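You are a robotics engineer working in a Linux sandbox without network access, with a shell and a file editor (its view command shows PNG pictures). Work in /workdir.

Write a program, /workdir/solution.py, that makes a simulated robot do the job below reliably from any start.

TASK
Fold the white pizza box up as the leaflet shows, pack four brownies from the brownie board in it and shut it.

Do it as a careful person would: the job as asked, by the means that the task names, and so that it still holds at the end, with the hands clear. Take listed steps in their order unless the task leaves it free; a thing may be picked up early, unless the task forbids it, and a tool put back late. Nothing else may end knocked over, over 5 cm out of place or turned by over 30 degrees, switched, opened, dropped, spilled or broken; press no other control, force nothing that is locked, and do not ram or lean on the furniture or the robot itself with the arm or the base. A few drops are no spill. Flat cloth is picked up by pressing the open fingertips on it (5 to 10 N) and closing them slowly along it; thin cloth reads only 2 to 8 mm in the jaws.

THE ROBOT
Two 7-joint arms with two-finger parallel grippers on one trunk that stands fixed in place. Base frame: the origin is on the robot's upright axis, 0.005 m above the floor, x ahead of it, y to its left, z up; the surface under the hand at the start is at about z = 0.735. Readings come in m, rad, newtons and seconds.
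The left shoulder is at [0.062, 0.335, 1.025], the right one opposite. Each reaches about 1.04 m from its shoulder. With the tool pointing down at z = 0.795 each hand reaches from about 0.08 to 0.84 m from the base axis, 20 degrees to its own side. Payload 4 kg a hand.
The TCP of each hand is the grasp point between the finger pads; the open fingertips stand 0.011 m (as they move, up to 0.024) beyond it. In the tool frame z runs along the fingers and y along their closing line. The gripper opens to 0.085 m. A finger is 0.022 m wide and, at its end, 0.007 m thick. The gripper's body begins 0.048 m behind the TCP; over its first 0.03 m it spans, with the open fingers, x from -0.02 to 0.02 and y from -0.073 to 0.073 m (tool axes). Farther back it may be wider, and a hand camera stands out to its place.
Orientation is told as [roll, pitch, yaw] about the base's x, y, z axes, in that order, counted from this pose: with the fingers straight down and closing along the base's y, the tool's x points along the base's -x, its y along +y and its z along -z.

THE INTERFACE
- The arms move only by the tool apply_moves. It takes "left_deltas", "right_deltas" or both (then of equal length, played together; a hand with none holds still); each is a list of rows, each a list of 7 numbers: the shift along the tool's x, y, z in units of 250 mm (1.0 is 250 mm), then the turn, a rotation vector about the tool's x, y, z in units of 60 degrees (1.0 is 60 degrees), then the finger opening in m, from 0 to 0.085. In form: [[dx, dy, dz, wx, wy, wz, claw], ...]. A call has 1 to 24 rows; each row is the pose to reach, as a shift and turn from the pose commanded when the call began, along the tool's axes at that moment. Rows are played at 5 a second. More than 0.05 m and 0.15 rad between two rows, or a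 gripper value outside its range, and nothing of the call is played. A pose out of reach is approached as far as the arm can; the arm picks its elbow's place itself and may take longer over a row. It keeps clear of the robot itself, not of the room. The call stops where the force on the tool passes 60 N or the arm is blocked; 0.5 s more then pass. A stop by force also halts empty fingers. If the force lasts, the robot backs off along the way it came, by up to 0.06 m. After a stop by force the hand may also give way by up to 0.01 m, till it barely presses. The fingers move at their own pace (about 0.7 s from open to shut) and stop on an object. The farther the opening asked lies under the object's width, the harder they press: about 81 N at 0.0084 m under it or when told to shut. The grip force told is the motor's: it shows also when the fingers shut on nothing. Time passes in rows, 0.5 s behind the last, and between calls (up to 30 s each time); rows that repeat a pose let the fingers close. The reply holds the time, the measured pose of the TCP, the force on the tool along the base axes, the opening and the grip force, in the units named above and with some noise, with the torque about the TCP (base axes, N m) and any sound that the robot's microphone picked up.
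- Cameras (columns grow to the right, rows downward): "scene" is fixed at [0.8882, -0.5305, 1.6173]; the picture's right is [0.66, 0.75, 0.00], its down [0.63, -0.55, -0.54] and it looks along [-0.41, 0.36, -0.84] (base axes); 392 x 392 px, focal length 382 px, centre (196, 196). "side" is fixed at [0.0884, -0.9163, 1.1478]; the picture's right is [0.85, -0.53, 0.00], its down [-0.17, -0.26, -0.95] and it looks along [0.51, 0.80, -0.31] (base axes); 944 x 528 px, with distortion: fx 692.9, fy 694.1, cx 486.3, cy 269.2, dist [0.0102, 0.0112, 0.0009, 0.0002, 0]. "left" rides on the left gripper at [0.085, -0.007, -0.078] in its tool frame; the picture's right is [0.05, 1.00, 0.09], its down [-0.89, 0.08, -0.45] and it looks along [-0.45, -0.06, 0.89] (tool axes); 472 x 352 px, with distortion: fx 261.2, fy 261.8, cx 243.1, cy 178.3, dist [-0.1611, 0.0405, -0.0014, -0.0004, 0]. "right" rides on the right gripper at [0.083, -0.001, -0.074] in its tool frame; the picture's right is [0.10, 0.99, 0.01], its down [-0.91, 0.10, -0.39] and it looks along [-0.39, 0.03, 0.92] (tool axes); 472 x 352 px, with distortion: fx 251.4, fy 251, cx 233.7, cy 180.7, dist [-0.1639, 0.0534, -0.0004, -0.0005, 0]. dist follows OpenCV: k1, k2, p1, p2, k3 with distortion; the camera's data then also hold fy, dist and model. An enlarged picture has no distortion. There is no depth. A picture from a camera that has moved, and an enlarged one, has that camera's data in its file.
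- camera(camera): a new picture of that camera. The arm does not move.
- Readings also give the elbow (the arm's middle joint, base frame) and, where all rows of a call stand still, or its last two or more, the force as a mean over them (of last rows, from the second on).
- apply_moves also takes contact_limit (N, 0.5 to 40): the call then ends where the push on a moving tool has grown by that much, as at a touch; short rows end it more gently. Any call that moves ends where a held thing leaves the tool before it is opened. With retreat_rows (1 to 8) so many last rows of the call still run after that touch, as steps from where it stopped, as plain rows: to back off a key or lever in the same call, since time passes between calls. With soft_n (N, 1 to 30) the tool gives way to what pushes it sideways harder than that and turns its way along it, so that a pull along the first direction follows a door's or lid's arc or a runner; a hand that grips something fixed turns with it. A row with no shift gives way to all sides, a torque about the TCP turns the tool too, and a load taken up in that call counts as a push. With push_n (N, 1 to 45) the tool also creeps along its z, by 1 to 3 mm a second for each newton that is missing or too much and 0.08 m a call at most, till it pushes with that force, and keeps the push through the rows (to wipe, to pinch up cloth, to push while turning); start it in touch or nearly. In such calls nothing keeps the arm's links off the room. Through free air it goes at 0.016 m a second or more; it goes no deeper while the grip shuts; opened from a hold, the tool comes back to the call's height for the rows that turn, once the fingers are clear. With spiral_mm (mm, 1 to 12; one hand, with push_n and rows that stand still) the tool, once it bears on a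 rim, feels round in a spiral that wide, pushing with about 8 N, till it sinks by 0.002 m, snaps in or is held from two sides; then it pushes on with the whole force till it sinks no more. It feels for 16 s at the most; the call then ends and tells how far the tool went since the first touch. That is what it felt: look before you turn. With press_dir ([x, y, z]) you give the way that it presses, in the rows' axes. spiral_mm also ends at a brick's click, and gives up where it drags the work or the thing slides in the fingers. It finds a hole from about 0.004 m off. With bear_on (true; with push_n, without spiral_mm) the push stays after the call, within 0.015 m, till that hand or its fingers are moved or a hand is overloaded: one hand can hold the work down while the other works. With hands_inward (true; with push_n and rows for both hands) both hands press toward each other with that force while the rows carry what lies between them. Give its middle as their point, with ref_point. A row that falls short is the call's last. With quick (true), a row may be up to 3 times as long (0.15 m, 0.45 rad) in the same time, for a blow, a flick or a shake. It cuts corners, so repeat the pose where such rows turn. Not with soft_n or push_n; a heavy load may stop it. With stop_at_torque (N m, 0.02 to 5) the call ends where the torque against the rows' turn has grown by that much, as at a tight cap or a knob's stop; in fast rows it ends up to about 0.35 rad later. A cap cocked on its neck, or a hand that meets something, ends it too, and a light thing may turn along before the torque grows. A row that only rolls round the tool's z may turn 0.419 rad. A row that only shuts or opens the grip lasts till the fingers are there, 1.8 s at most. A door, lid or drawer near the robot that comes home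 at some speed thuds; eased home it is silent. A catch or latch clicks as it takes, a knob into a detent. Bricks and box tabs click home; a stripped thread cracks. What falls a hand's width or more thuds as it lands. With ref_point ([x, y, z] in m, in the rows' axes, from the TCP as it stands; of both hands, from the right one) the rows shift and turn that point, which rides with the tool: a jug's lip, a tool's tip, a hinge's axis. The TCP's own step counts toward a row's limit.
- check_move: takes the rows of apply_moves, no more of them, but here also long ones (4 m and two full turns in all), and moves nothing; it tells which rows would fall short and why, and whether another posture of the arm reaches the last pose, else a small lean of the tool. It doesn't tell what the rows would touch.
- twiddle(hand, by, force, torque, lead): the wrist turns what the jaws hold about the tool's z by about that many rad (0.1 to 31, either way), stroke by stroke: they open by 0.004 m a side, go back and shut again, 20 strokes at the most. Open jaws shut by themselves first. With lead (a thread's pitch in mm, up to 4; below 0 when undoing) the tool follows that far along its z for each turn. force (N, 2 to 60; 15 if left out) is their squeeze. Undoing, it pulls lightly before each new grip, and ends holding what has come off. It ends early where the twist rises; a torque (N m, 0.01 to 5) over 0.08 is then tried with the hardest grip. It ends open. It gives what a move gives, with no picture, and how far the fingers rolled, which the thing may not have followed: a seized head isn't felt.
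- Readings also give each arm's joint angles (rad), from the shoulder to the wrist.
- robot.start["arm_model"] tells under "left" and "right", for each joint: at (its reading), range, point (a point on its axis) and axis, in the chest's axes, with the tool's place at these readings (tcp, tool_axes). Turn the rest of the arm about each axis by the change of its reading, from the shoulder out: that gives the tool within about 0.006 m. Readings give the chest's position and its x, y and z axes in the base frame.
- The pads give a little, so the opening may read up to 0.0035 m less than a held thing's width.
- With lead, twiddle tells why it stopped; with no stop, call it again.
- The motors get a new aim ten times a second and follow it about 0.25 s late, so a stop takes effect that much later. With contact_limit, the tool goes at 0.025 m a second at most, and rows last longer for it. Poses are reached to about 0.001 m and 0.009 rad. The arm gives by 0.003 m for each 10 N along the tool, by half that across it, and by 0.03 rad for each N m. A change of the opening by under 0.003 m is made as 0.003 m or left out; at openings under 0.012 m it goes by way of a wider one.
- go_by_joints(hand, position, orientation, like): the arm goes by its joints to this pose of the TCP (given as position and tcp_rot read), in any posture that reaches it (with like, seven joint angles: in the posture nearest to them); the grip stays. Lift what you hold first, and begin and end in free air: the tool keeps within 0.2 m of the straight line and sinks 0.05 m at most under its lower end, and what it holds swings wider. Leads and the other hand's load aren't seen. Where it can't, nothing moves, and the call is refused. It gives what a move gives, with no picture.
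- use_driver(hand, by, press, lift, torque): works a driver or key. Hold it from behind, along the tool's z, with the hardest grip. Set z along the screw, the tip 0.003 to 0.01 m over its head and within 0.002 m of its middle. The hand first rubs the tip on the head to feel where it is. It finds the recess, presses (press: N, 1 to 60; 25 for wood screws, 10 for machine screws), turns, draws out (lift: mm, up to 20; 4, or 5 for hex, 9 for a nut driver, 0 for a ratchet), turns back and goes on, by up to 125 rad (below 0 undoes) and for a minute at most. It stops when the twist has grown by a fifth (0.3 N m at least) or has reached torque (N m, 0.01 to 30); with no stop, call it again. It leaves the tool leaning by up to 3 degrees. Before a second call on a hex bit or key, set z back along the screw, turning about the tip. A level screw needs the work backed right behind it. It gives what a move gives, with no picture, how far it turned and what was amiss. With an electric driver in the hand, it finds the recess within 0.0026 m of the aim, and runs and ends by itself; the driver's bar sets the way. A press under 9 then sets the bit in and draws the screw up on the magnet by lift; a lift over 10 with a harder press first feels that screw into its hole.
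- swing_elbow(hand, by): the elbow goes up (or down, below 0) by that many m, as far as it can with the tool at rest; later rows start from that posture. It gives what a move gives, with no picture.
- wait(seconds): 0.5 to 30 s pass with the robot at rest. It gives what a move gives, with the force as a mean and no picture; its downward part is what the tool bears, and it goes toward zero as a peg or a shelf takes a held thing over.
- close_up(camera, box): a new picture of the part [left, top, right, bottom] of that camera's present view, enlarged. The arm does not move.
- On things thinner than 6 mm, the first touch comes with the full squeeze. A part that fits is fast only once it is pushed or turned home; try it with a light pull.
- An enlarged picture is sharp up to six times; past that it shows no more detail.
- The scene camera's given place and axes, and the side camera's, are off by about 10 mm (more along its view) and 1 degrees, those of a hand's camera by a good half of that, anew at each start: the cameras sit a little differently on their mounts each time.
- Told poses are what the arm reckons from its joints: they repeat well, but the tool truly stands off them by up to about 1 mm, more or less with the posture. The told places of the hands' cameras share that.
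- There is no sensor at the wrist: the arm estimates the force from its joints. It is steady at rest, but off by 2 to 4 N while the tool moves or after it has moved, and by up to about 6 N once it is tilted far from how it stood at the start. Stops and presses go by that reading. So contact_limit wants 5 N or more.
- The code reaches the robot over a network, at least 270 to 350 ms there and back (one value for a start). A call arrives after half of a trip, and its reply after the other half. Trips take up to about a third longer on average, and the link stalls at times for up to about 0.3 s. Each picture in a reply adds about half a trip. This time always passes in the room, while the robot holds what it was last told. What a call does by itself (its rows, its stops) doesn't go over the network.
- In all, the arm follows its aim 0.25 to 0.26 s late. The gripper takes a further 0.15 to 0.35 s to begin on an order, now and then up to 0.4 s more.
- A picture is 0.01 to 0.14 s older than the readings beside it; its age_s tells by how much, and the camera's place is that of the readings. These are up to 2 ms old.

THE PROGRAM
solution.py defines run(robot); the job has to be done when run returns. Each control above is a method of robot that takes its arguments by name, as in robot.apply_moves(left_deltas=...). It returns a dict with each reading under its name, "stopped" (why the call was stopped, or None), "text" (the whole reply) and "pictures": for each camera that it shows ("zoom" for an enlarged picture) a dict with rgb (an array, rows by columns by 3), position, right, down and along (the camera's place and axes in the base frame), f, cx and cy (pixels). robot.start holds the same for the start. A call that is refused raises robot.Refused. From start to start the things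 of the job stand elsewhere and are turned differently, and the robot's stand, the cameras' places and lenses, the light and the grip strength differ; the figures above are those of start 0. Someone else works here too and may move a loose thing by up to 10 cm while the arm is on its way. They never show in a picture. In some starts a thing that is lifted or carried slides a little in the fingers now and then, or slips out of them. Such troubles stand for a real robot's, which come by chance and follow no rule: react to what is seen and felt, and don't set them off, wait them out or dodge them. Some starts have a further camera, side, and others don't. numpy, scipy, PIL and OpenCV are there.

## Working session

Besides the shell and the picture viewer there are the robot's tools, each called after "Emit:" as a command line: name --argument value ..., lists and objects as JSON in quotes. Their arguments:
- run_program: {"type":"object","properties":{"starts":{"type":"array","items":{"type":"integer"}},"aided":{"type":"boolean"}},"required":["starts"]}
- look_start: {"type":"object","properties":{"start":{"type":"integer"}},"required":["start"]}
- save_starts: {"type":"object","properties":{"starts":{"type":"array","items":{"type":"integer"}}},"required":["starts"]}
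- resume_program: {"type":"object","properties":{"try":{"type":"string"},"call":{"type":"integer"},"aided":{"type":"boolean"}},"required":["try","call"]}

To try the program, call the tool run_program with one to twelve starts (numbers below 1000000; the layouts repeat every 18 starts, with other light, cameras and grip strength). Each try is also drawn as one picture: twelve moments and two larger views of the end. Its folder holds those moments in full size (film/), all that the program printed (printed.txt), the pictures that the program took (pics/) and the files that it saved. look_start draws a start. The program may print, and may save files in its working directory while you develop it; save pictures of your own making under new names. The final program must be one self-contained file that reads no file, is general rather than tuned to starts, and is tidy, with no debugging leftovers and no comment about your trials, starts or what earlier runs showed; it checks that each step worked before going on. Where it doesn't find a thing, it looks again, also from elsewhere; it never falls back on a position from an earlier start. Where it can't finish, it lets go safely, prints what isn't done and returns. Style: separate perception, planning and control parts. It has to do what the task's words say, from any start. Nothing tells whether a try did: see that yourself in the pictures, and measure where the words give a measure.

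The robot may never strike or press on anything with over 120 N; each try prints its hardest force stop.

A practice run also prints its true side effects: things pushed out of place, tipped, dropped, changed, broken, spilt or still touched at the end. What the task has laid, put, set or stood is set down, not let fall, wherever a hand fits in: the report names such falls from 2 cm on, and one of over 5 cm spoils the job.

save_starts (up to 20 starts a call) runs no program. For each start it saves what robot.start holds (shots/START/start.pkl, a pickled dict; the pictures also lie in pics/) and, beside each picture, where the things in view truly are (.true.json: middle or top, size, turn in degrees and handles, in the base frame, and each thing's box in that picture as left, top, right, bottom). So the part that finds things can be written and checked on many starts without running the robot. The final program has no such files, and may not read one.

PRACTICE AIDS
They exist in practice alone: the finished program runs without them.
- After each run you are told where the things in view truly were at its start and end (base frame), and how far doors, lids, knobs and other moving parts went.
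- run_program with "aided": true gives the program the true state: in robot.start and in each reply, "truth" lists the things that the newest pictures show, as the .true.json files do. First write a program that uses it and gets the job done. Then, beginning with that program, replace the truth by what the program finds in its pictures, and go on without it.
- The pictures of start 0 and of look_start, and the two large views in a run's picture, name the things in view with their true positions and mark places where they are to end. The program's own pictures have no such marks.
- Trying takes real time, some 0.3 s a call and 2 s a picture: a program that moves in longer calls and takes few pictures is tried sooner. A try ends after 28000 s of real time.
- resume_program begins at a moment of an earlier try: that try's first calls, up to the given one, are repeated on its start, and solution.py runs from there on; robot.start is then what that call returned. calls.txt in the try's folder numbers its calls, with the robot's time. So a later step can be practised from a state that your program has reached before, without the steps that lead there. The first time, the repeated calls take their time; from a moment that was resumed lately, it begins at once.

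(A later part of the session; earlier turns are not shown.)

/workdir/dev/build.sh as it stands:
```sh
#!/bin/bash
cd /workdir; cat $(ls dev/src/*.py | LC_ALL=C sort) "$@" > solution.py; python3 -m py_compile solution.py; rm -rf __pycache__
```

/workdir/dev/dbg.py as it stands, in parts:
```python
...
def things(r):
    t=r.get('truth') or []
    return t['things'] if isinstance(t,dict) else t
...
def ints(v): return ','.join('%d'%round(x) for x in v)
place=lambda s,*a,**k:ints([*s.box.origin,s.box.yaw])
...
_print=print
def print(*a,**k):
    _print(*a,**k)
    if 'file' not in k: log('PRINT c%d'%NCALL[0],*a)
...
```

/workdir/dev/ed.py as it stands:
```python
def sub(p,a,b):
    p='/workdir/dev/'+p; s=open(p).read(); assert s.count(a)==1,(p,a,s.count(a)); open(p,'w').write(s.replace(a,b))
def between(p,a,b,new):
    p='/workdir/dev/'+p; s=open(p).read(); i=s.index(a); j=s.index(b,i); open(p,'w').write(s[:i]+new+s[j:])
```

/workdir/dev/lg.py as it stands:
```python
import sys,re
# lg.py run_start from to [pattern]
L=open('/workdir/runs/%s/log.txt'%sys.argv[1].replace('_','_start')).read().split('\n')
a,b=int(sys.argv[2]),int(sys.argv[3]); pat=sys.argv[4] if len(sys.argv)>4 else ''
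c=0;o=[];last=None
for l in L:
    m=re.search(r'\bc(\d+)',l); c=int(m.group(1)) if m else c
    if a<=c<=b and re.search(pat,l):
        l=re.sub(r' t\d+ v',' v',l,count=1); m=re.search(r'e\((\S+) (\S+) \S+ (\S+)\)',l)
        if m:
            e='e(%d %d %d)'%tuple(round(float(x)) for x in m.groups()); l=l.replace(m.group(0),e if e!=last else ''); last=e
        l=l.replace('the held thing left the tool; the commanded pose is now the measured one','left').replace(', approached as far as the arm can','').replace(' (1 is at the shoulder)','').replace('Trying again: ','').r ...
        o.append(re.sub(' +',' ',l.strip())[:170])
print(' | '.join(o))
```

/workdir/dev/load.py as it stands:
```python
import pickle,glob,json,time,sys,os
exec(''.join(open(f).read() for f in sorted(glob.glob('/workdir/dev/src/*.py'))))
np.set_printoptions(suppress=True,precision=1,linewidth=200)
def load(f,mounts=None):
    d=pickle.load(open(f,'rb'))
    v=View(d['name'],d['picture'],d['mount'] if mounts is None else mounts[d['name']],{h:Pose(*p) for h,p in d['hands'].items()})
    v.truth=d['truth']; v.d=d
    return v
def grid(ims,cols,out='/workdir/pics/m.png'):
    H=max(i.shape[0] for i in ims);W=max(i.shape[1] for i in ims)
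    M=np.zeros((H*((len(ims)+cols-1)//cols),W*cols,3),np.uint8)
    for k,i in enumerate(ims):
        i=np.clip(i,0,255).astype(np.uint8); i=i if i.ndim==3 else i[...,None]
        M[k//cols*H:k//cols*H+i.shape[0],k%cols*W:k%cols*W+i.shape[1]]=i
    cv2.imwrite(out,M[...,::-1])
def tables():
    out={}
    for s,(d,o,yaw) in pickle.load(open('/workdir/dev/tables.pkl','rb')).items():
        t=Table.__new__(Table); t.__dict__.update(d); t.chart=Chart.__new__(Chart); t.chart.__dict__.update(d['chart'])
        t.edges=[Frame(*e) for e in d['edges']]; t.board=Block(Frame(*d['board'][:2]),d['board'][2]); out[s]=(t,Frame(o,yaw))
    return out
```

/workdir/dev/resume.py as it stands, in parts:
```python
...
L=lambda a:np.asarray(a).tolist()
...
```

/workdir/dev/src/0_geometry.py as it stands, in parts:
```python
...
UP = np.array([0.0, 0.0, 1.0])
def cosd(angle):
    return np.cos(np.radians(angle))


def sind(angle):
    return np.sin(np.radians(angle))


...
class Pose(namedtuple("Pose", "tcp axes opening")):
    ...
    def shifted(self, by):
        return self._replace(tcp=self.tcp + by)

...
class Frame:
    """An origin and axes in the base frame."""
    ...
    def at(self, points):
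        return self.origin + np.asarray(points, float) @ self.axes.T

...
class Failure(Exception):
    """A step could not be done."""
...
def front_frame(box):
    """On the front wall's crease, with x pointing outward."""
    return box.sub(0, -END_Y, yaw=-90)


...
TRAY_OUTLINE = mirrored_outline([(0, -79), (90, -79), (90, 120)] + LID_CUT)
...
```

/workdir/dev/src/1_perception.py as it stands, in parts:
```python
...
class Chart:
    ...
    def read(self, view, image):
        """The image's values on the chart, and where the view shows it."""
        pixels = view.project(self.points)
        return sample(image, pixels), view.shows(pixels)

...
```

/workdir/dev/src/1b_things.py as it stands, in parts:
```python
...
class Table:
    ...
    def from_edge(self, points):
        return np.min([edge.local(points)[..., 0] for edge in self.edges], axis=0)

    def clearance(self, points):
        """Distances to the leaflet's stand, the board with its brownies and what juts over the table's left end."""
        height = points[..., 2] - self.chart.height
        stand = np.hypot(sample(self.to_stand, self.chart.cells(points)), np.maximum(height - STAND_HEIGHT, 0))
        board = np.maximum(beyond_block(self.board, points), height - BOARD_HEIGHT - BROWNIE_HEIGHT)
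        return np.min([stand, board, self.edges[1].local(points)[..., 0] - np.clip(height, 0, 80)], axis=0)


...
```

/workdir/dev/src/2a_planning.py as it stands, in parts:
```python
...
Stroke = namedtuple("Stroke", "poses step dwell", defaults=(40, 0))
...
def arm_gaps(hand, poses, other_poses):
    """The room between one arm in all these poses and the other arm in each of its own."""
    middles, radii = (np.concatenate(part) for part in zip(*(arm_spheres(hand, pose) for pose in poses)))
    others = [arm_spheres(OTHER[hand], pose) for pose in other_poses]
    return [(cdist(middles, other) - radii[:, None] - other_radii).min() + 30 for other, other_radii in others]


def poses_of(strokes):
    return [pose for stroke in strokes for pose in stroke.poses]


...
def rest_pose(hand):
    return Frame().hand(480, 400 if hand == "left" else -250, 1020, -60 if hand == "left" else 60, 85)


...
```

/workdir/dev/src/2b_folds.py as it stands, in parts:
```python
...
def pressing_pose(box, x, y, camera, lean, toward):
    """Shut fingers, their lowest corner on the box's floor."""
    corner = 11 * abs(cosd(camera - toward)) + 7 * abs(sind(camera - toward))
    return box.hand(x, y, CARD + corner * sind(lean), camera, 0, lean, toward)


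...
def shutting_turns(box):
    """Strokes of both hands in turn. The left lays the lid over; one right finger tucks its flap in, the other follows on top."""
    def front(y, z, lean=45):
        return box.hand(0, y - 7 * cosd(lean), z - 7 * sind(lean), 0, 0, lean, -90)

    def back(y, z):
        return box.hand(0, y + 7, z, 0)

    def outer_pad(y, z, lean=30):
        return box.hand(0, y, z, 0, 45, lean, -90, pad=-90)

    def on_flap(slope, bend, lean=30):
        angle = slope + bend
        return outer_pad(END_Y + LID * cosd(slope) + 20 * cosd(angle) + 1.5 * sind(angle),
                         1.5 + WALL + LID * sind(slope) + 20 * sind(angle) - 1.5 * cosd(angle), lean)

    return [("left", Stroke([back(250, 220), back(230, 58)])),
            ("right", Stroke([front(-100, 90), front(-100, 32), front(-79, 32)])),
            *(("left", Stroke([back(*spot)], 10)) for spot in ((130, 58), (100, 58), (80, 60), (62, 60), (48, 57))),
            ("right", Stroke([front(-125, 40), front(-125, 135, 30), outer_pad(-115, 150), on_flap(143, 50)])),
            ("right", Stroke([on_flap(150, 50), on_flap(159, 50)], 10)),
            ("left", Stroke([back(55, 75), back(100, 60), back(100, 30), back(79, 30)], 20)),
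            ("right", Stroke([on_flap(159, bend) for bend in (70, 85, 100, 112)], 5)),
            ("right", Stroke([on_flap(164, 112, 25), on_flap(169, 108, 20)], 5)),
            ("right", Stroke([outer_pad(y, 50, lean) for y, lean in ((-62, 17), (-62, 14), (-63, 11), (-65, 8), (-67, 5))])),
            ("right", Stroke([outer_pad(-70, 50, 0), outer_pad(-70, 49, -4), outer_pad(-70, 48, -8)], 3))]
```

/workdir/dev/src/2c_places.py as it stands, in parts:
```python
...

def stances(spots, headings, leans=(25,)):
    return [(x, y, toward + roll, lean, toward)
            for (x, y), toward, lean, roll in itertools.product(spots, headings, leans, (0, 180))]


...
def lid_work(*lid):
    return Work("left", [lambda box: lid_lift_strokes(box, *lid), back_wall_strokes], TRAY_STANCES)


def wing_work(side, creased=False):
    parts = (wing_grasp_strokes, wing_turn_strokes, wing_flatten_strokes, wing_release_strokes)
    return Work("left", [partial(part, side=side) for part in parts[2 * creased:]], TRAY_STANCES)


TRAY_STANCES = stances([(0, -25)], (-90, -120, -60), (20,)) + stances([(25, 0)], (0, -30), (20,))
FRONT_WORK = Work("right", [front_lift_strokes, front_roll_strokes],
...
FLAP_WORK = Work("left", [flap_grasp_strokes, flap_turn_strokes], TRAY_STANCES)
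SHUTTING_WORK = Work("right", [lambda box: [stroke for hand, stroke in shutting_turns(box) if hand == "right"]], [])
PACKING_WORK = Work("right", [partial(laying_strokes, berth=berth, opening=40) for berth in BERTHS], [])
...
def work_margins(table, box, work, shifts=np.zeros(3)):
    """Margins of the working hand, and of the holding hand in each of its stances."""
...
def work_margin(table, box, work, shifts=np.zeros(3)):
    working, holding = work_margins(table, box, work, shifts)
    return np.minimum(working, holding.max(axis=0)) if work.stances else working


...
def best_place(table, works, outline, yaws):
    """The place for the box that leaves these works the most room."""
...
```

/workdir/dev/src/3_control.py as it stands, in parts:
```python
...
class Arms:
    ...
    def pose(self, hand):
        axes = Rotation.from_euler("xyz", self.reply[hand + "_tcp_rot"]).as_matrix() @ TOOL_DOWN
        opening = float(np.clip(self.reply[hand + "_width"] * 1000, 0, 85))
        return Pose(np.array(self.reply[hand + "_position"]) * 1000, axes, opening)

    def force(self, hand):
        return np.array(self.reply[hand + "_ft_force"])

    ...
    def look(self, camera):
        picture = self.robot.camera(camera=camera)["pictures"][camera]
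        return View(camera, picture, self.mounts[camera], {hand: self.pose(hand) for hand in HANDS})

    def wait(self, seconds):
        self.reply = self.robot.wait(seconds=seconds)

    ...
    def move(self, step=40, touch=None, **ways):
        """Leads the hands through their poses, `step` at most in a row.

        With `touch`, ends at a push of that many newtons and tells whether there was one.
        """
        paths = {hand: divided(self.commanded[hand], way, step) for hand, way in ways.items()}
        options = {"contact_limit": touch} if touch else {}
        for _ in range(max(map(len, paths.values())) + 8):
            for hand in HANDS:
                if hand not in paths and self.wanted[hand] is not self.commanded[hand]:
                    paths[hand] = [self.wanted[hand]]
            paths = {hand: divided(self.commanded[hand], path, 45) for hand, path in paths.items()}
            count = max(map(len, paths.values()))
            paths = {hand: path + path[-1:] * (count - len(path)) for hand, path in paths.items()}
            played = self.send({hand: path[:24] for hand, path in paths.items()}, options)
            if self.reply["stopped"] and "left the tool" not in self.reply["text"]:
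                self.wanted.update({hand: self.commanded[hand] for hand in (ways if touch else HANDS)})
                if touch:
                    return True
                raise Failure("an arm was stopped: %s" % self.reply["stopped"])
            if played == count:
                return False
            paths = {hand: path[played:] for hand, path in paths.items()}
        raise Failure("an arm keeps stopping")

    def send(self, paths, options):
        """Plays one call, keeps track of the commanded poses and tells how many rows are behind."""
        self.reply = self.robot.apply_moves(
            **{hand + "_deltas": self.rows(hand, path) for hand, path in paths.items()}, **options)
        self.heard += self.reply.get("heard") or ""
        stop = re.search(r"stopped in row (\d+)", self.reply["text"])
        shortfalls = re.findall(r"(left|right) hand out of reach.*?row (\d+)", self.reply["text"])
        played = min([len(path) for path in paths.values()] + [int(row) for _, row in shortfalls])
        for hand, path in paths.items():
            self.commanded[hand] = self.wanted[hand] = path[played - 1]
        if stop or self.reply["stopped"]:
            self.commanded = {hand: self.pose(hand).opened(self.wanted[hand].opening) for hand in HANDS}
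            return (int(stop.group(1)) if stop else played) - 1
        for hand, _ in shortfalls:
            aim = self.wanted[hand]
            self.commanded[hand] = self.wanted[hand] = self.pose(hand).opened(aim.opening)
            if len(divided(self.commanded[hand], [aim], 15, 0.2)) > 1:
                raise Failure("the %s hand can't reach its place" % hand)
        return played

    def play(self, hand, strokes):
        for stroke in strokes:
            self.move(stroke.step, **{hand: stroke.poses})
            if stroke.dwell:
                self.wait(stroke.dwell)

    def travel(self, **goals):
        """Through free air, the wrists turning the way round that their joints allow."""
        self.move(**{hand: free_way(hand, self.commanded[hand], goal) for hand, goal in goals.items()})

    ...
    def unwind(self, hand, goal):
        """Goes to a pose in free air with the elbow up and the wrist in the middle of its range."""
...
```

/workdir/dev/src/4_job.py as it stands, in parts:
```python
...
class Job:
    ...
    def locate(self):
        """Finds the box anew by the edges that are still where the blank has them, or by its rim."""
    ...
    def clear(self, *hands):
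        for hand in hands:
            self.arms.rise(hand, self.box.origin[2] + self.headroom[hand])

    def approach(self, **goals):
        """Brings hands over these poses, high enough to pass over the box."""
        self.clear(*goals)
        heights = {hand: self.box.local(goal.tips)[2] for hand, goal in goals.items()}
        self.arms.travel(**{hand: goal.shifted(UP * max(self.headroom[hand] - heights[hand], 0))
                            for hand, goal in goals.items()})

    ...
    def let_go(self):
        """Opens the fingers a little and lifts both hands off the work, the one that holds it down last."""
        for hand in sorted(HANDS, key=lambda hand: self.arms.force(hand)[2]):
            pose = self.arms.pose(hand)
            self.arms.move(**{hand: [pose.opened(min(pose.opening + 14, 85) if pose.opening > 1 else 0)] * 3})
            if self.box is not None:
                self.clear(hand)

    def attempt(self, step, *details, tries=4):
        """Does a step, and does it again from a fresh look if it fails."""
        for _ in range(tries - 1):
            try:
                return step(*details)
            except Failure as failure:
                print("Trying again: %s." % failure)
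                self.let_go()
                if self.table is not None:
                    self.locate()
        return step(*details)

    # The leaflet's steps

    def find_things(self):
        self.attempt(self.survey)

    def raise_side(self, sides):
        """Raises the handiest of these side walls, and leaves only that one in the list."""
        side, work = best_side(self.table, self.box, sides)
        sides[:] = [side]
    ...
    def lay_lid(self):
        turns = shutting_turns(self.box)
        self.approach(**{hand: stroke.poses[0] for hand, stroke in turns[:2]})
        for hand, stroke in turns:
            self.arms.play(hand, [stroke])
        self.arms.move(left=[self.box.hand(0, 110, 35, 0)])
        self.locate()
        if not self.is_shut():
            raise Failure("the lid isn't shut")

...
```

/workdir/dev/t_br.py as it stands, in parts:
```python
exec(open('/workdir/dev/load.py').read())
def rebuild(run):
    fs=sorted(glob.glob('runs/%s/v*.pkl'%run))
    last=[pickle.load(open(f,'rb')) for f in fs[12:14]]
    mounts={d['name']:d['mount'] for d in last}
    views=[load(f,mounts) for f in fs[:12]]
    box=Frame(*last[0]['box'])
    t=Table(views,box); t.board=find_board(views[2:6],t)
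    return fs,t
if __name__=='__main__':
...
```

```bash
cd /workdir && tail -32 runs/088_start1/log.txt | cut -c1-220 | head -20; tail -12 runs/088_start1/log.txt | cut -c1-200; grep -h "out of reach" runs/081_start*/log.txt | sed 's/c[0-9]* //; s/row [0-9]*//' | cut -c1-150 | sort | uniq -c | sort -rn | head -20
```

```text
  ! c27 right hand out of reach, approached as far as the arm can: row 1 (row 1: joint 7 at its end (1 is at the shoulder); short by 0.006 m and 0.105 rad) 
  ! c28 right hand out of reach, approached as far as the arm can: row 1 (row 1: joint 7 at its end (1 is at the shoulder); short by 0.006 m and 0.105 rad) 
  ! c29 right hand out of reach, approached as far as the arm can: row 1 (row 1: joint 7 at its end (1 is at the shoulder); short by 0.006 m and 0.105 rad) 
  ! c30 right hand out of reach, approached as far as the arm can: row 1 (row 1: joint 7 at its end (1 is at the shoulder); short by 0.006 m and 0.105 rad) 
  ! c31 right hand out of reach, approached as far as the arm can: row 1 (row 1: joint 7 at its end (1 is at the shoulder); short by 0.006 m and 0.105 rad) 
  ! c32 right hand out of reach, approached as far as the arm can: row 1 (row 1: joint 7 at its end (1 is at the shoulder); short by 0.006 m and 0.105 rad) 
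  ! c33 right hand out of reach, approached as far as the arm can: row 1 (row 1: joint 7 at its end (1 is at the shoulder); short by 0.006 m and 0.105 rad) 
  ! c34 right hand out of reach, approached as far as the arm can: row 1 (row 1: joint 7 at its end (1 is at the shoulder); short by 0.006 m and 0.105 rad) 
  ! c35 right hand out of reach, approached as far as the arm can: row 1 (row 1: joint 7 at its end (1 is at the shoulder); short by 0.006 m and 0.105 rad) 
  ! c36 right hand out of reach, approached as far as the arm can: row 1 (row 1: joint 7 at its end (1 is at the shoulder); short by 0.006 m and 0.105 rad) 
  ! c37 right hand out of reach, approached as far as the arm can: row 1 (row 1: joint 7 at its end (1 is at the shoulder); short by 0.006 m and 0.105 rad) 
  ! c38 right hand out of reach, approached as far as the arm can: row 1 (row 1: joint 7 at its end (1 is at the shoulder); short by 0.006 m and 0.105 rad) 
  ! c39 right hand out of reach, approached as far as the arm can: row 1 (row 1: joint 7 at its end (1 is at the shoulder); short by 0.006 m and 0.105 rad) 
  ! c40 right hand out of reach, approached as far as the arm can: row 1 (row 1: joint 7 at its end (1 is at the shoulder); short by 0.006 m and 0.105 rad) 
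  ! c41 right hand out of reach, approached as far as the arm can: row 1 (row 1: joint 7 at its end (1 is at the shoulder); short by 0.006 m and 0.105 rad) 
  ! c42 right hand out of reach, approached as far as the arm can: row 1 (row 1: joint 7 at its end (1 is at the shoulder); short by 0.006 m and 0.105 rad) 
  ! c43 right hand out of reach, approached as far as the arm can: row 1 (row 1: joint 7 at its end (1 is at the shoulder); short by 0.006 m and 0.105 rad) 
  ! c44 right hand out of reach, approached as far as the arm can: row 1 (row 1: joint 7 at its end (1 is at the shoulder); short by 0.006 m and 0.105 rad) 
c44 locate ? 'Job' object has no attribute 'agreement'
PRINT c44 FAILED an arm keeps stopping
 - heights[hand], 0))
    ~~~~~~~~~~~~~~~~^^^^^^^^^^^^^^^^^^^^^^^^^^^^^^^^^^^^^^^^^^^^^^^^^^^^^^^^^^^^^^^^^^^^^^^^
                        for hand, goal in goals.items()})
                        ^^^^^^^^^^^^^^^^^^^^^^^^^^^^^^^^^
  File "solution.py", line 1337, in travel
    self.move(**{hand: free_way(hand, self.commanded[hand], goal) for hand, goal in goals.items()})
    ~~~~~~~~~^^^^^^^^^^^^^^^^^^^^^^^^^^^^^^^^^^^^^^^^^^^^^^^^^^^^^^^^^^^^^^^^^^^^^^^^^^^^^^^^^^^^^^
  File "solution.py", line 1307, in move
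    raise Failure("an arm keeps stopping")
<run_path>.Failure: an arm keeps stopping

END BW=85 FW=89 IW=97 L=95 LBE=88 LF=84 LFE=89 LLW=90 LS=88 RBE=88 RFE=89 RLW=91 RS=88 WT=81
      9   ! left hand out of reach, approached as far as the arm can:  (row 1: the arm would meet the other arm; short by 0.012 m and 0.087 rad) 
      4   ! left hand out of reach, approached as far as the arm can:  (row 1: the arm would meet the other arm; short by 0.012 m and 0.105 rad) 
      1   ! right hand out of reach, approached as far as the arm can:  (row 4: joint 4 at its end (1 is at the shoulder); short by 0.025 m and 0.0 rad) 
      1   ! right hand out of reach, approached as far as the arm can:  (row 4: joint 4 at its end (1 is at the shoulder); short by 0.013 m and 0.0 rad) 
      1   ! right hand out of reach, approached as far as the arm can:  (row 2: joint 6, 7 at its end (1 is at the shoulder); short by 0.017 m and 0.017 rad) 
      1   ! right hand out of reach, approached as far as the arm can:  (row 22: joint 4 at its end (1 is at the shoulder); short by 0.008 m and 0.0 rad) 
      1   ! right hand out of reach, approached as far as the arm can:  (row 1: joint 6, 7 at its end (1 is at the shoulder); short by 0.019 m and 0.035 rad) 
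      1   ! right hand out of reach, approached as far as the arm can:  (row 1: joint 4 at its end (1 is at the shoulder); short by 0.021 m and 0.017 rad) 
      1   ! right hand out of reach, approached as far as the arm can:  (row 1: joint 4 at its end (1 is at the shoulder); short by 0.018 m and 0.017 rad) 
      1   ! right hand out of reach, approached as far as the arm can:  (row 16: joint 7 at its end (1 is at the shoulder); short by 0.005 m and 0.087 rad) 
      1   ! right hand out of reach, approached as far as the arm can:  (row 15: joint 7 at its end (1 is at the shoulder); short by 0.009 m and 0.157 rad) 
      1   ! right hand out of reach, approached as far as the arm can:  (row 15: joint 7 at its end (1 is at the shoulder); short by 0.006 m and 0.105 rad) 
      1   ! right hand out of reach, approached as far as the arm can:  (row 11: joint 4 at its end (1 is at the shoulder); short by 0.005 m and 0.0 rad) 
      1   ! left hand out of reach, approached as far as the arm can:  (row 4: the arm would meet the other arm; short by 0.012 m and 0.105 rad) 
      1   ! left hand out of reach, approached as far as the arm can:  (row 3: the arm would meet the other arm; short by 0.024 m and 0.0 rad) 
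      1   ! left hand out of reach, approached as far as the arm can:  (row 3: the arm would meet the other arm; short by 0.023 m and 0.0 rad) 
```

```bash
cd /workdir && cat > /tmp/sh2 <<'E'
def J(): return ints(np.degrees(A.reply['right_joint angles']))+' el '+ints(np.array(A.reply['right_elbow'])*1000)
_print(J())
turns = shutting_turns(j.box)
j.approach(**{hand: stroke.poses[0] for hand, stroke in turns[:2]}); _print(J())
for k,(hand, stroke) in enumerate(turns):
    A.play(hand, [stroke])
    if hand=='right': _print(k,J())
A.move(left=[j.box.hand(0, 110, 35, 0)])
j.clear('right'); _print(J())
try: j.locate()
except Failure: pass
_print(J())
E
python3 dev/resume.py 081_1:99:490 "$(cat /tmp/sh2)"; python3 -c "
import pickle,numpy as np
d=pickle.load(open('shots/0/start.pkl','rb'))
for h in ('left','right'):
    m=d['arm_model'][h]; print(h, m if 0 else [np.round(np.degrees(j['range'])).tolist() for j in (m['joints'] if 'joints' in m else m)])
"
```

```text
[('081_1:99:490', 999.3)]Traceback (most recent call last):
  File "<string>", line 5, in <module>
    m=d['arm_model'][h]; print(h, m if 0 else [np.round(np.degrees(j['range'])).tolist() for j in (m['joints'] if 'joints' in m else m)])
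                                                                   ~^^^^^^^^^
TypeError: string indices must be integers, not 'str'
```

Emit:
resume_program --try "081_start1" --call 490

```text
start 1: the program ran to its end; ended at 1067 s after 43 calls; force stops 0; side effects: none; picture: runs/090_start1/film.png
truly, at the start (base frame, m): white pizza box middle [0.596, 0.148, 0.742], turned -106.0 degrees; brownie middle [0.547, -0.199, 0.765], turned -112.0 degrees; white pizza box inside top [0.598, 0.147, 0.743], turned -106.0 degrees; brownie middle [0.508, -0.282, 0.765], turned -115.0 degrees; brownie middle [0.492, -0.153, 0.765], turned 117.0 degrees; brownie middle [0.406, -0.209, 0.765], turned 57.0 degrees; brownie board middle [0.494, -0.2, 0.746], turned -39.0 degrees; white pizza box front wall middle [0.501, 0.174, 0.742], turned to -0.0 degrees (shut 90.0, open 0.0); white pizza box wall top middle [0.477, 0.181, 0.742], turned to -0.0 degrees (shut 90.0, open 0.0); white pizza box inner wall middle [0.454, 0.188, 0.742], turned to 0.0 degrees (shut 90.0, open 0.0); white pizza box left front ear middle [0.529, 0.279, 0.742], turned to -0.0 degrees (shut 90.0, open 0.0); white pizza box right front ear middle [0.47, 0.071, 0.742], turned to -0.0 degrees (shut 90.0, open 0.0); white pizza box left side middle [0.625, 0.252, 0.742], turned to 0.0 degrees (shut 90.0, open 0.0); white pizza box right side middle [0.567, 0.044, 0.742], turned to 0.0 degrees (shut 90.0, open 0.0); white pizza box back wall middle [0.691, 0.121, 0.742], turned to -0.0 degrees (shut 90.0, open 0.0); white pizza box left back ear middle [0.719, 0.225, 0.742], turned to 0.0 degrees (shut 90.0, open 0.0)
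truly, at the end (base frame, m): white pizza box middle [0.482, 0.18, 0.742], turned -23.0 degrees; brownie middle [0.462, 0.225, 0.756], turned -113.0 degrees; white pizza box inside top [0.483, 0.182, 0.743], turned -23.0 degrees; brownie middle [0.527, 0.198, 0.756], turned 67.0 degrees; brownie middle [0.44, 0.17, 0.756], turned -113.0 degrees; brownie middle [0.505, 0.143, 0.756], turned 157.0 degrees; white pizza box wall top middle [0.454, 0.112, 0.785], turned to 81.0 degrees (shut 90.0, open 0.0); white pizza box lid middle [0.485, 0.187, 0.782], turned to 95.2 degrees (shut 90.0, open 0.0); white pizza box inner wall middle [0.455, 0.116, 0.765], turned to 97.9 degrees (shut 90.0, open 0.0); white pizza box front wall middle [0.452, 0.109, 0.764], turned to 89.4 degrees (shut 90.0, open 0.0); white pizza box lid flap middle [0.457, 0.12, 0.762], turned to 84.4 degrees (shut 90.0, open 0.0); white pizza box right lid wing middle [0.559, 0.153, 0.765], turned to 90.7 degrees (shut 90.0, open 0.0); white pizza box right side middle [0.562, 0.147, 0.764], turned to 89.6 degrees (shut 90.0, open 0.0); white pizza box left front ear middle [0.399, 0.135, 0.764], turned to 89.5 degrees (shut 90.0, open 0.0); white pizza box left back ear middle [0.453, 0.272, 0.763], turned to 89.5 degrees (shut 90.0, open 0.0); white pizza box back wall middle [0.512, 0.252, 0.764], turned to 87.2 degrees (shut 90.0, open 0.0)
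truly, parts that move: white pizza box front wall turns from 90 (shut) to 0 (open) degrees: -0 at the start, -0 to 89.4 on the way, 89.4 at the end; white pizza box wall top turns from 90 (shut) to 0 (open) degrees: -0 at the start, -0 to 81 on the way, 81 at the end; white pizza box inner wall turns from 90 (shut) to 0 (open) degrees: 0 at the start, 0 to 97.9 on the way, 97.9 at the end; white pizza box left front ear turns from 90 (shut) to 0 (open) degrees: -0 at the start, -0 to 89.5 on the way, 89.5 at the end; white pizza box right front ear turns from 90 (shut) to 0 (open) degrees: -0 at the start, -0 to -0 on the way, -0 at the end; white pizza box left side turns from 90 (shut) to 0 (open) degrees: 0 at the start, 0 to 89.6 on the way, 89.6 at the end; white pizza box right side turns from 90 (shut) to 0 (open) degrees: 0 at the start, 0 to 89.6 on the way, 89.6 at the end; white pizza box back wall turns from 90 (shut) to 0 (open) degrees: -0 at the start, -0 to 89.2 on the way, 87.2 at the end
37,38,-2,66,-11,67,55 el 272,-178,1355
-9,60,-71,122,-57,-31,16 el 415,-394,1241
1 -4,74,-66,119,-42,-38,12 el 461,-370,1146
7 8,54,-66,94,-112,-41,62 el 395,-292,1277
8 8,55,-61,100,-106,-34,55 el 398,-293,1273
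10 10,57,-60,97,-106,-35,56 el 405,-279,1261
11 15,61,-61,87,-114,-49,65 el 416,-244,1232
12 24,66,-61,69,-123,-69,76 el 412,-184,1203
13 33,72,-58,48,-126,-87,84 el 397,-118,1163
34,67,-59,44,-128,-94,87 el 383,-119,1192
15,79,-118,66,-90,-106,175 el 463,-240,1109
```

```bash
cd /workdir && cat > /tmp/sh2 <<'E'
def J(): return ints(np.degrees(A.reply['right_joint angles']))+' el '+ints(np.array(A.reply['right_elbow'])*1000)
def flip():
    turns = shutting_turns(j.box)
    j.approach(left=rest_pose('left'),right=turns[1][1].poses[0]); _print(J())
    A.travel(right=turns[7][1].poses[1].shifted(100*UP)); A.travel(right=turns[-1][1].poses[0].shifted(200*UP)); _print(J())
    return turns
turns=flip()
A.travel(right=turns[7][1].poses[1].shifted(100*UP)); A.travel(right=turns[1][1].poses[0].shifted(20*UP)); _print('back',J())
try: j.locate()
except Failure: pass
_print('lookout',J())
flip()
t=A.reply['time']
A.unwind('right',rest_pose('right')); _print('unwound',J(),A.reply['time']-t,A.reply['text'][:200])
E
python3 dev/resume.py 081_1:99:490 "$(cat /tmp/sh2)"
```

```text
[('081_1:99:490', 999.3)]
```

Emit:
resume_program --try "081_start1" --call 490

```text
start 1: the program ran to its end; ended at 1037 s after 13 calls; force stops 0; side effects: none; picture: runs/091_start1/film.png
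truly, at the start (base frame, m): white pizza box middle [0.596, 0.148, 0.742], turned -106.0 degrees; brownie middle [0.547, -0.199, 0.765], turned -112.0 degrees; white pizza box inside top [0.598, 0.147, 0.743], turned -106.0 degrees; brownie middle [0.508, -0.282, 0.765], turned -115.0 degrees; brownie middle [0.492, -0.153, 0.765], turned 117.0 degrees; brownie middle [0.406, -0.209, 0.765], turned 57.0 degrees; brownie board middle [0.494, -0.2, 0.746], turned -39.0 degrees; white pizza box front wall middle [0.501, 0.174, 0.742], turned to -0.0 degrees (shut 90.0, open 0.0); white pizza box wall top middle [0.477, 0.181, 0.742], turned to -0.0 degrees (shut 90.0, open 0.0); white pizza box inner wall middle [0.454, 0.188, 0.742], turned to 0.0 degrees (shut 90.0, open 0.0); white pizza box left front ear middle [0.529, 0.279, 0.742], turned to -0.0 degrees (shut 90.0, open 0.0); white pizza box right front ear middle [0.47, 0.071, 0.742], turned to -0.0 degrees (shut 90.0, open 0.0); white pizza box left side middle [0.625, 0.252, 0.742], turned to 0.0 degrees (shut 90.0, open 0.0); white pizza box right side middle [0.567, 0.044, 0.742], turned to 0.0 degrees (shut 90.0, open 0.0); white pizza box back wall middle [0.691, 0.121, 0.742], turned to -0.0 degrees (shut 90.0, open 0.0); white pizza box left back ear middle [0.719, 0.225, 0.742], turned to 0.0 degrees (shut 90.0, open 0.0)
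truly, at the end (base frame, m): white pizza box middle [0.485, 0.187, 0.742], turned -22.0 degrees; brownie middle [0.466, 0.232, 0.756], turned -113.0 degrees; white pizza box inside top [0.486, 0.189, 0.743], turned -22.0 degrees; brownie middle [0.531, 0.206, 0.756], turned 68.0 degrees; brownie middle [0.444, 0.177, 0.756], turned -113.0 degrees; brownie middle [0.508, 0.15, 0.756], turned 157.0 degrees; white pizza box lid flap middle [0.541, 0.321, 0.916], turned to 48.4 degrees (shut 90.0, open 0.0); white pizza box left lid wing middle [0.455, 0.329, 0.84], turned to 90.9 degrees (shut 90.0, open 0.0); white pizza box lid middle [0.537, 0.311, 0.833], turned to 42.5 degrees (shut 90.0, open 0.0); white pizza box right lid wing middle [0.606, 0.266, 0.84], turned to 91.5 degrees (shut 90.0, open 0.0); brownie board middle [0.494, -0.2, 0.746], turned -39.0 degrees; white pizza box left back ear middle [0.455, 0.278, 0.764], turned to 92.4 degrees (shut 90.0, open 0.0); white pizza box back wall middle [0.522, 0.275, 0.753], turned to 30.9 degrees (shut 90.0, open 0.0); white pizza box right back ear middle [0.571, 0.23, 0.764], turned to 92.6 degrees (shut 90.0, open 0.0); white pizza box left side middle [0.405, 0.22, 0.764], turned to 88.6 degrees (shut 90.0, open 0.0); white pizza box right side middle [0.566, 0.154, 0.764], turned to 88.6 degrees (shut 90.0, open 0.0)
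truly, parts that move: white pizza box front wall turns from 90 (shut) to 0 (open) degrees: -0 at the start, -0 to 89.4 on the way, 89.4 at the end; white pizza box wall top turns from 90 (shut) to 0 (open) degrees: -0 at the start, -0 to 81 on the way, 81 at the end; white pizza box inner wall turns from 90 (shut) to 0 (open) degrees: 0 at the start, 0 to 97.9 on the way, 97.9 at the end; white pizza box left front ear turns from 90 (shut) to 0 (open) degrees: -0 at the start, -0 to 89.5 on the way, 89.5 at the end; white pizza box right front ear turns from 90 (shut) to 0 (open) degrees: -0 at the start, -0 to -0 on the way, -0 at the end; white pizza box left side turns from 90 (shut) to 0 (open) degrees: 0 at the start, 0 to 88.6 on the way, 88.6 at the end; white pizza box right side turns from 90 (shut) to 0 (open) degrees: 0 at the start, 0 to 88.6 on the way, 88.6 at the end; white pizza box back wall turns from 90 (shut) to 0 (open) degrees: -0 at the start, -0 to 30.9 on the way, 30.9 at the end
-9,60,-70,122,-57,-31,16 el 415,-394,1242
34,56,-59,39,-134,-100,91 el 351,-142,1264
back -7,58,-67,122,-53,-28,10 el 408,-384,1256
lookout 34,39,-8,65,-7,67,52 el 279,-187,1354
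-8,57,-67,121,-54,-28,12 el 406,-387,1257
58,48,27,41,-19,94,-63 el 233,-66,1303
unwound -11,20,-30,88,10,75,40 el 198,-363,1421 6.2000000000000455 time: 1037.2
left_position: [0.4803, 0.4, 1.0301]
left_tcp_rot: [-0.002, 0.002, 2.091]
left_ft_force: [0.7, 0.0, 0.2]
left_wrist_torque: [-0.03, 0.1, -0.04]
left_width: 0.0853
left_grip_force: 0.0
lef
```

```bash
cd /workdir && cat dev/t_br.py | head -30; python3 dev/lg.py 081_10 200 330 | cut -c1-200 | head -70
```

```text
exec(open('/workdir/dev/load.py').read())
def rebuild(run):
    fs=sorted(glob.glob('runs/%s/v*.pkl'%run))
    last=[pickle.load(open(f,'rb')) for f in fs[12:14]]
    mounts={d['name']:d['mount'] for d in last}
    views=[load(f,mounts) for f in fs[:12]]
    box=Frame(*last[0]['box'])
    t=Table(views,box); t.board=find_board(views[2:6],t)
    return fs,t
if __name__=='__main__':
  for run in ['050_start0','050_start1','050_start10']:
    fs,t=rebuild(run)
    for f in fs[34:46]:
        v=load(f); box=Frame(*v.d['box'])
        print(run,f[-8:],v.name,v.d['who'][:4],'clear %.2f'%v.clear.mean())
        if v.name=='right' and 'sort_brownies' in v.d['who']:
            top = t.chart.height + BOARD_HEIGHT / 2 + BROWNIE_HEIGHT
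            sp=dark_spots(v, v.eye - 230, v.eye + 230, top)
            print('   spots',box.local(sp)[:,:2].tolist())
            for b in find_brownies(v,t,box): print('   ',box.local(b.place.origin),b.size,darkness(v,b.place))
c201 v46 play l w2.9 g52 e(-1 -1 0) L=82 | c205 v46 play l w40.1 g0 | c210 v48 locate 0.99 e(0 -1 0) L=36 | c210 v48 see_lid 36,72,2,4,4 | c210 v48 see_lid 36,72,2,4,4 | c216 v50 begin 0,1,34 gl0.94 |
```

```bash
cd /workdir && grep -n "" runs/081_start10/log.txt | sed -n '40,200p' | cut -c1-170 | grep -v "row 1 (row" | tail -42; cat > /tmp/t.py <<'E'
__name__='x'
exec(open('/workdir/dev/t_br.py').read())
np.set_printoptions(suppress=True,precision=0,linewidth=200)
fs,t=rebuild('081_start10')
works = dict(lid=lid_work(), wl=wing_work(-1), wr=wing_work(1), flap=FLAP_WORK, pack=PACKING_WORK, shut=SHUTTING_WORK)
print(t.board.place.origin,t.board.size)
for box in (Frame((471,51,t.chart.height),-10),best_place(t,works.values(),TRAY_OUTLINE,range(-40,25,10)),Frame((471,160,t.chart.height),-30)):
    print(box.origin,box.yaw,t.clearance(box.at(TRAY_OUTLINE)).min(),t.from_edge(box.at(TRAY_OUTLINE)).min())
    for n,w in works.items():
        poses = poses_of([stroke for part in w.parts for stroke in part(box)])[::2]
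        print(n,work_margins(t,box,w),np.array(arm_gaps(w.hand,poses,[pressing_pose(box,*s) for s in w.stances])))
E
python3 /tmp/t.py
```

```text
40:c210 t472 v48 locate 0.99 e(-0.4 -0.9 0.5 0.0) L=36
41:c210 t472 v48 see_lid 36,72,2,4,4 e(-0.4 -0.9 0.5 0.0) 
42:c210 t472 v48 see_lid 36,72,2,4,4 e(-0.4 -0.9 0.5 0.0) 
43:c216 t493 v50 begin 0,1,34 gl0.94 e(-0.4 -0.9 0.5 0.0) 
44:c218 t498 v50 play l w2.9 g52 e(-0.4 -0.9 0.5 0.0) 
45:c221 t510 v50 play l w24.9 g0 e(-0.4 -0.9 0.5 0.0) 
46:c226 t525 v50 play l w5.1 g54 e(-0.4 -0.9 0.5 0.0) LLW=172
47:c227 t527 v50 play l w62.3 g0 e(-0.4 -0.9 0.5 -1.0) 
48:c231 t536 v52 locate 0.98 e(-1.3 -0.5 0.5 -0.4) L=42 LLW=93
49:c231 t536 v52 see_lid 39,78,0,90,0 e(-1.3 -0.5 0.5 -0.4) 
50:c231 t536 v52 see_lid 39,78,0,90,0 e(-1.3 -0.5 0.5 -0.4) 
51:c237 t557 v54 begin 0,2,34 gl0.95 e(-0.3 -0.4 0.5 -0.4) 
52:c239 t561 v54 play l w2.9 g52 e(-0.3 -0.4 0.5 -0.4) 
53:c242 t574 v54 play l w24.9 g0 e(-1.3 -0.5 0.5 -0.4) 
54:c247 t589 v54 play l w5.1 g54 e(-1.3 -0.5 0.5 0.6) L=37 RLW=172
55:c248 t591 v54 play l w62.9 g0 e(-1.3 -0.5 0.5 0.6) 
56:c252 t600 v56 locate 0.95 e(-1.3 -0.4 0.5 0.3) L=40 RLW=93
57:c252 t600 v56 see_lid 39,75,4,90,92 e(-1.3 -0.4 0.5 0.3) 
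58:c258 t616 v58 begin 1,1,33 gl0.76 e(-1.3 -0.4 0.5 0.3) BW=36
59:c260 t620 v58 play l w2.9 g52 e(-1.3 -0.4 0.5 0.3) BW=33
60:  ! c262 left hand out of reach, approached as far as the arm can: row 4 (row 4: the arm would meet the other arm; short by 0.012 m and 0.105 rad) 
74:c275 t641 v58 play l w2.9 g53 e(-1.3 -0.4 0.5 0.3) BW=27 L=31 LF=79
75:PRINT c275 Trying again: an arm keeps stopping.
76:  ! c277 left hand out of reach, approached as far as the arm can: row 3 (row 3: the arm would meet the other arm; short by 0.024 m and 0.0 rad) 
77:PRINT c277 Stopped: the left hand can't reach its place. Not done: folding the lid's flaps, packing the brownies, shutting the box.
78:  ! c279 left hand out of reach, approached as far as the arm can: row 3 (row 3: the arm would meet the other arm; short by 0.023 m and 0.0 rad) 
79:END BW=27 FW=89 IW=97 L=31 LBE=92 LF=79 LFE=89 LLW=93 LS=88 RBE=93 RFE=89 RLW=93 RS=89 WT=81
[ 509. -311.  730.] 211.2
[471.  51. 730.] -10.0 123.05503810868305 14.540435759709137
lid (np.float64(135.25597095048067), array([49., 22., 47., 22., 47., 22., -4., -4., 30., 11.])) [49. 22. 47. 22. 47. 22. -4. -4. 30. 11.]
wl (np.float64(33.64306533045146), array([ 84.,  73.,  78.,  71.,  66.,  75.,  76.,  61., 110.,  75.])) [104.  73.  78.  71. 120.  75. 117.  81. 125.  75.]
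wr (np.float64(26.49716967331763), array([ 84.,  52., 100.,  53.,  66.,  51., -14., -14.,  29.,  27.])) [ 96.  52. 100.  53.  82.  51. -14. -14.  29.  27.]
flap (np.float64(96.13715108024748), array([-23., -23., -48., -48.,  16.,  16.,   1.,   1.,  25.,   3.])) [-23. -23. -48. -48.  16.  16.   1.   1.  25.   3.]
pack (np.float64(106.72055500128062), array([], dtype=float64)) []
shut (np.float64(39.48595390368939), array([], dtype=float64)) []
[470.  50. 730.] -10.0 122.01442253199967 13.594142181197507
lid (np.float64(136.30693644147823), array([49., 22., 47., 22., 47., 22., -4., -4., 30., 11.])) [49. 22. 47. 22. 47. 22. -4. -4. 30. 11.]
wl (np.float64(33.451834946314875), array([ 84.,  73.,  78.,  71.,  66.,  75.,  77.,  60., 108.,  75.])) [104.  73.  78.  71. 120.  75. 117.  81. 125.  75.]
wr (np.float64(27.08647122005796), array([ 84.,  52., 100.,  53.,  66.,  51., -14., -14.,  29.,  27.])) [ 96.  52. 100.  53.  82.  51. -14. -14.  29.  27.]
flap (np.float64(95.93264539283093), array([-23., -23., -48., -48.,  16.,  16.,   1.,   1.,  25.,   3.])) [-23. -23. -48. -48.  16.  16.   1.   1.  25.   3.]
pack (np.float64(104.82796784425737), array([], dtype=float64)) []
shut (np.float64(39.48595390368939), array([], dtype=float64)) []
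[471. 160. 730.] -29.999999999999996 175.30583905844915 -8.263188350423416
lid (np.float64(59.390212312539546), array([49., 22., 47., 22., 47., 22., -4., -4., 30., 11.])) [49. 22. 47. 22. 47. 22. -4. -4. 30. 11.]
wl (np.float64(39.87886202056848), array([ 76.,  73.,  78.,  71., 120.,  75.,  52.,  52., 110.,  75.])) [104.  73.  78.  71. 120.  75. 117.  81. 125.  75.]
wr (np.float64(14.13418907410778), array([ 76.,  52.,  97.,  53.,  82.,  51., -14., -14.,  29.,  27.])) [ 96.  52. 100.  53.  82.  51. -14. -14.  29.  27.]
flap (np.float64(83.07314266982809), array([-23., -23., -48., -48.,  20.,  16.,  28.,   1.,  45.,   3.])) [-23. -23. -48. -48.  20.  16.  28.   1.  45.   3.]
pack (np.float64(87.70023227579134), array([], dtype=float64)) []
shut (np.float64(63.30831788212612), array([], dtype=float64)) []
```

```bash
cd /workdir && cat > /tmp/t.py <<'E'
__name__='x'
exec(open('/workdir/dev/t_br.py').read())
np.set_printoptions(suppress=True,precision=0,linewidth=200)
TRAY_STANCES[:]=stances([(0, -25)], (-90, -120, -60), (20,)) + stances([(25, 0)], (0, -30), (20,))+stances([(25,-10)],(-20,-35,-50),(28,))[::2]
for r in (10,1,2,3,5,9,13,14,16,17,6,15):
    fs,t=rebuild('081_start%d'%r)
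    works = dict(lid=lid_work(), wl=wing_work(-1), wr=wing_work(1), flap=FLAP_WORK, pack=PACKING_WORK, shut=SHUTTING_WORK)
    box=best_place(t,works.values(),TRAY_OUTLINE,range(-40,25,10))
    print(r,box.origin,round(box.yaw),round(t.from_edge(box.at(TRAY_OUTLINE)).min()),{n:round(work_margin(t,box,w)) for n,w in works.items()},work_margins(t,box,FLAP_WORK)[1][8:])
E
python3 /tmp/t.py
```

```text
10 [500. 110. 730.] 0 10 {'lid': 73, 'wl': 30, 'wr': 36, 'flap': 46, 'pack': 85, 'shut': 63} [-1. -1. 11. 33. 46.]
1 [480. 190. 740.] -20 28 {'lid': 80, 'wl': 30, 'wr': 29, 'flap': 81, 'pack': 52, 'shut': 56} [45.  3. 41. 75. 81.]
2 [460. 200. 734.] -30 135 {'lid': 62, 'wl': 44, 'wr': 25, 'flap': 62, 'pack': 65, 'shut': 32} [45.  3. 45. 62. 52.]
3 [460. 190. 734.] -30 45 {'lid': 80, 'wl': 42, 'wr': 26, 'flap': 81, 'pack': 72, 'shut': 69} [45.  3. 68. 75. 81.]
5 [460. 210. 749.] -30 108 {'lid': 47, 'wl': 39, 'wr': 24, 'flap': 45, 'pack': 56, 'shut': 32} [40.  3. 45. 17.  9.]
9 [470. 200. 749.] -20 31 {'lid': 80, 'wl': 28, 'wr': 35, 'flap': 81, 'pack': 51, 'shut': 53} [45.  3. 42. 75. 81.]
13 [450. 180. 746.] -30 75 {'lid': 80, 'wl': 38, 'wr': 31, 'flap': 81, 'pack': 85, 'shut': 63} [45.  3. 68. 75. 81.]
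14 [450. 170. 746.] -30 90 {'lid': 53, 'wl': 37, 'wr': 32, 'flap': 68, 'pack': 93, 'shut': 39} [45.  3. 68. 52. 38.]
16 [450. 180. 746.] -30 44 {'lid': 63, 'wl': 38, 'wr': 31, 'flap': 73, 'pack': 85, 'shut': 48} [45.  3. 68. 73. 64.]
17 [460. 200. 738.] -30 66 {'lid': 71, 'wl': 45, 'wr': 26, 'flap': 75, 'pack': 64, 'shut': 53} [45.  3. 68. 75. 64.]
6 [450. 180. 749.] -30 22 {'lid': 53, 'wl': 40, 'wr': 31, 'flap': 68, 'pack': 85, 'shut': 39} [45.  3. 68. 52. 50.]
15 [450. 170. 739.] -30 18 {'lid': 75, 'wl': 33, 'wr': 33, 'flap': 75, 'pack': 93, 'shut': 55} [45.  3. 68. 75. 75.]
```

```bash
cd /workdir && python3 - <<'E'
exec(open('dev/ed.py').read())
sub('src/2c_places.py','TRAY_STANCES = stances([(0, -25)], (-90, -120, -60), (20,)) + stances([(25, 0)], (0, -30), (20,))',
'''TRAY_STANCES = (stances([(0, -25)], (-90, -120, -60), 20) + stances([(25, 0)], (0, -30), 20)
                + stances([(28, -10)], [-38], 27))''')
sub('src/2c_places.py','''def stances(spots, headings, leans=(25,)):
    return [(x, y, toward + roll, lean, toward)
            for (x, y), toward, lean, roll in itertools.product(spots, headings, leans, (0, 180))]''','''def stances(spots, headings, lean=25):
    return [(x, y, toward + roll, lean, toward) for (x, y), toward, roll in itertools.product(spots, headings, (0, 180))]''')
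sub('src/2b_folds.py','outer_pad(-70, 48, -8)], 3))]','''outer_pad(-70, 48, -8)], 3)),
            ("left", Stroke([back(103, 35)])),
            # The wrist turns over as it leans, and turns back only by the same way.
            ("right", Stroke([outer_pad(-70, 110, 0), front(-100, 130)]))]''')
sub('src/4_job.py','''        self.arms.move(left=[self.box.hand(0, 110, 35, 0)])
''','')
between('src/4_job.py','''        for _ in range(tries - 1):''','''    # The leaflet's steps''','''        for number in range(tries):
            try:
                if number:
                    self.let_go()
                if number and self.table is not None:
                    self.locate()
                return step(*details)
            except Failure as failure:
                if number == tries - 1:
                    raise
                print("Trying again: %s." % failure)

''')
sub('src/3_control.py','if played == count:','if played >= count:')
sub('src/3_control.py','''                raise Failure("the %s hand can't reach its place" % hand)
        return played''','''                raise Failure("the %s hand can't reach its place" % hand)
        return played + bool(shortfalls)''')
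E
python3 dev/lg.py 081_6 150 215 | cut -c1-1800; python3 dev/lg.py 081_15 150 215 | cut -c1-1800;  python3 dev/lg.py 081_13 140 190 | cut -c1-1800
```

```text
c150 v40 begin -1,-1,36 gl1.00 e(0 0 0) | ! c157 stopped in row 2 (right hand): left | ! c162 stopped in row 2 (right hand): left | c170 v40 play r w20.8 g28 FW=88 IW=69 LFE=89 LS=89 RFE=89 RS=89 WT=91 | c174 v40 play r w10.7 g34 e(1 0 0) IW=107 WT=69 | c176 v40 play r w26.0 g0 | c177 v40 play r w0.0 g28 | c178 v40 play r w0.0 g28 | c179 v40 play r w0.0 g28 | c180 v40 play r w0.0 g28 | c181 v40 play r w0.0 g28 | c182 v40 play r w0.0 g29 e(0 0 0) | c183 v40 play r w0.0 g29 | c188 v42 locate 1.00 e(-1 0 0) | c188 v42 front_stands 1.0 | PRINT c188 the tabs haven't clicked in. | c193 v44 locate 1.00 | c193 v44 front_stands 1.0 | c199 v46 begin 0,-2,35 gl1.00 | c200 v46 play r w0.0 g28 | c201 v46 play r w0.0 g29 | c202 v46 play r w0.0 g28 | c203 v46 play r w0.0 g28 | c204 v46 play r w0.0 g28 | c205 v46 play r w0.0 g28 | c206 v46 play r w0.0 g28 | c211 v48 locate 1.00 e(-1 -1 0) | c211 v48 front_stands 1.0 | PRINT c211 the tabs haven't clicked in.
! c152 stopped in row 2 (right hand): left | ! c156 stopped in row 3 (right hand): left | c166 v40 play r w20.4 g36 e(1 0 0) FW=88 IW=72 LFE=89 LS=89 RFE=89 RS=89 WT=89 | c170 v40 play r w13.6 g22 e(2 0 0) IW=100 WT=71 | c174 v40 play r w9.2 g23 IW=109 | c176 v40 play r w26.4 g0 | c177 v40 play r w0.0 g26 | c178 v40 play r w0.0 g25 | c179 v40 play r w0.0 g25 | c180 v40 play r w0.0 g26 | c181 v40 play r w0.0 g26 | c182 v40 play r w0.0 g26 | c183 v40 play r w0.0 g26 WT=69 | c188 v42 locate 1.00 e(1 0 0) | c188 v42 front_stands 1.0 | PRINT c188 the tabs haven't clicked in. | c193 v44 locate 1.00 | c193 v44 front_stands 1.0 | c199 v46 begin 1,0,36 gl1.00 | c200 v46 play r w0.0 g26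 | c201 v46 play r w0.0 g26 | c202 v46 play r w0.0 g26 | c203 v46 play r w0.0 g26 | c204 v46 play r w0.0 g26 | c205 v46 play r w0.0 g26 | c206 v46 play r w0.0 g27 | c211 v48 locate 1.00 | c211 v48 front_stands 1.0 | PRINT c211 the tabs haven't clicked in.
c141 v38 see_front [18.0,22.5] e(0 0 0) | c147 v40 begin -4,1,38 gl1.00 | ! c158 stopped in row 2 (right hand): left | ! c163 stopped in row 3 (right hand): left | c167 v40 play r w11.3 g14 e(1 0 0) FW=89 IW=106 LFE=89 LS=88 RFE=89 RS=88 WT=70 | c171 v40 play r w9.2 g17 e(1 -1 0) WT=72 | ! c172 click,click | c173 v40 play r w25.5 g0 IW=98 WT=80 | c178 v42 locate 1.00 e(0 0 0) | c178 v42 front_stands 1.0 | c188 v44 locate 0.98 | c188 v44 slide 451,181,746,-30
```

```bash
cd /workdir && cat >> dev/dbg.py <<'E'
def tab(j):
    A=j.arms; d={}
    for t in things(A.reply):
        k=''.join(w[0] for w in t['name'][16:].split()).upper()
        if 'now' in t: d[k]=t['now']
    a=np.cumsum([d.get(k,-99) for k in ('FW','WT','IW')]); L=np.array([43,6.5,43.9])
    f=front_frame(j.box)
    return '%.1f/%.1f/%.1f tab(%.2f %.2f) w%.1f F(%s) %s'%(*[d.get(k,-99) for k in ('FW','WT','IW')],L@cosd(a),1.5+L@sind(a),A.pose('right').opening,ints((A.force('right')@f.axes)[::2]),A.reply.get('heard') or '')
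def rows(j,poses,step=3):
    for p in poses:
        j.arms.move(step,right=[p]*2); _print(tab(j))
E
cat > /tmp/c1 <<'E'
box=j.box
A.look('left'); A.wait(0.5)
_print(tab(j))
def ip(x, z, opening,lean=0): return front_frame(box).hand(x, 0, z, -90, opening,lean,0, pad=180)
rows(j,[ip(-2,8,15),ip(-2,0,15),ip(-6,0,15),ip(-11,1,15),ip(-16,6,26),ip(-16,30,40)])
_print('top outward')
rows(j,[ip(x,30,40) for x in (-8,-6,-4,-2,0,2,-16)])
E
python3 dev/resume.py 081_6:40:174,081_15:40:174 "$(cat /tmp/c1)"
```

```text
[('081_6:40:174', 371.4), ('081_15:40:174', 375.8)]
```

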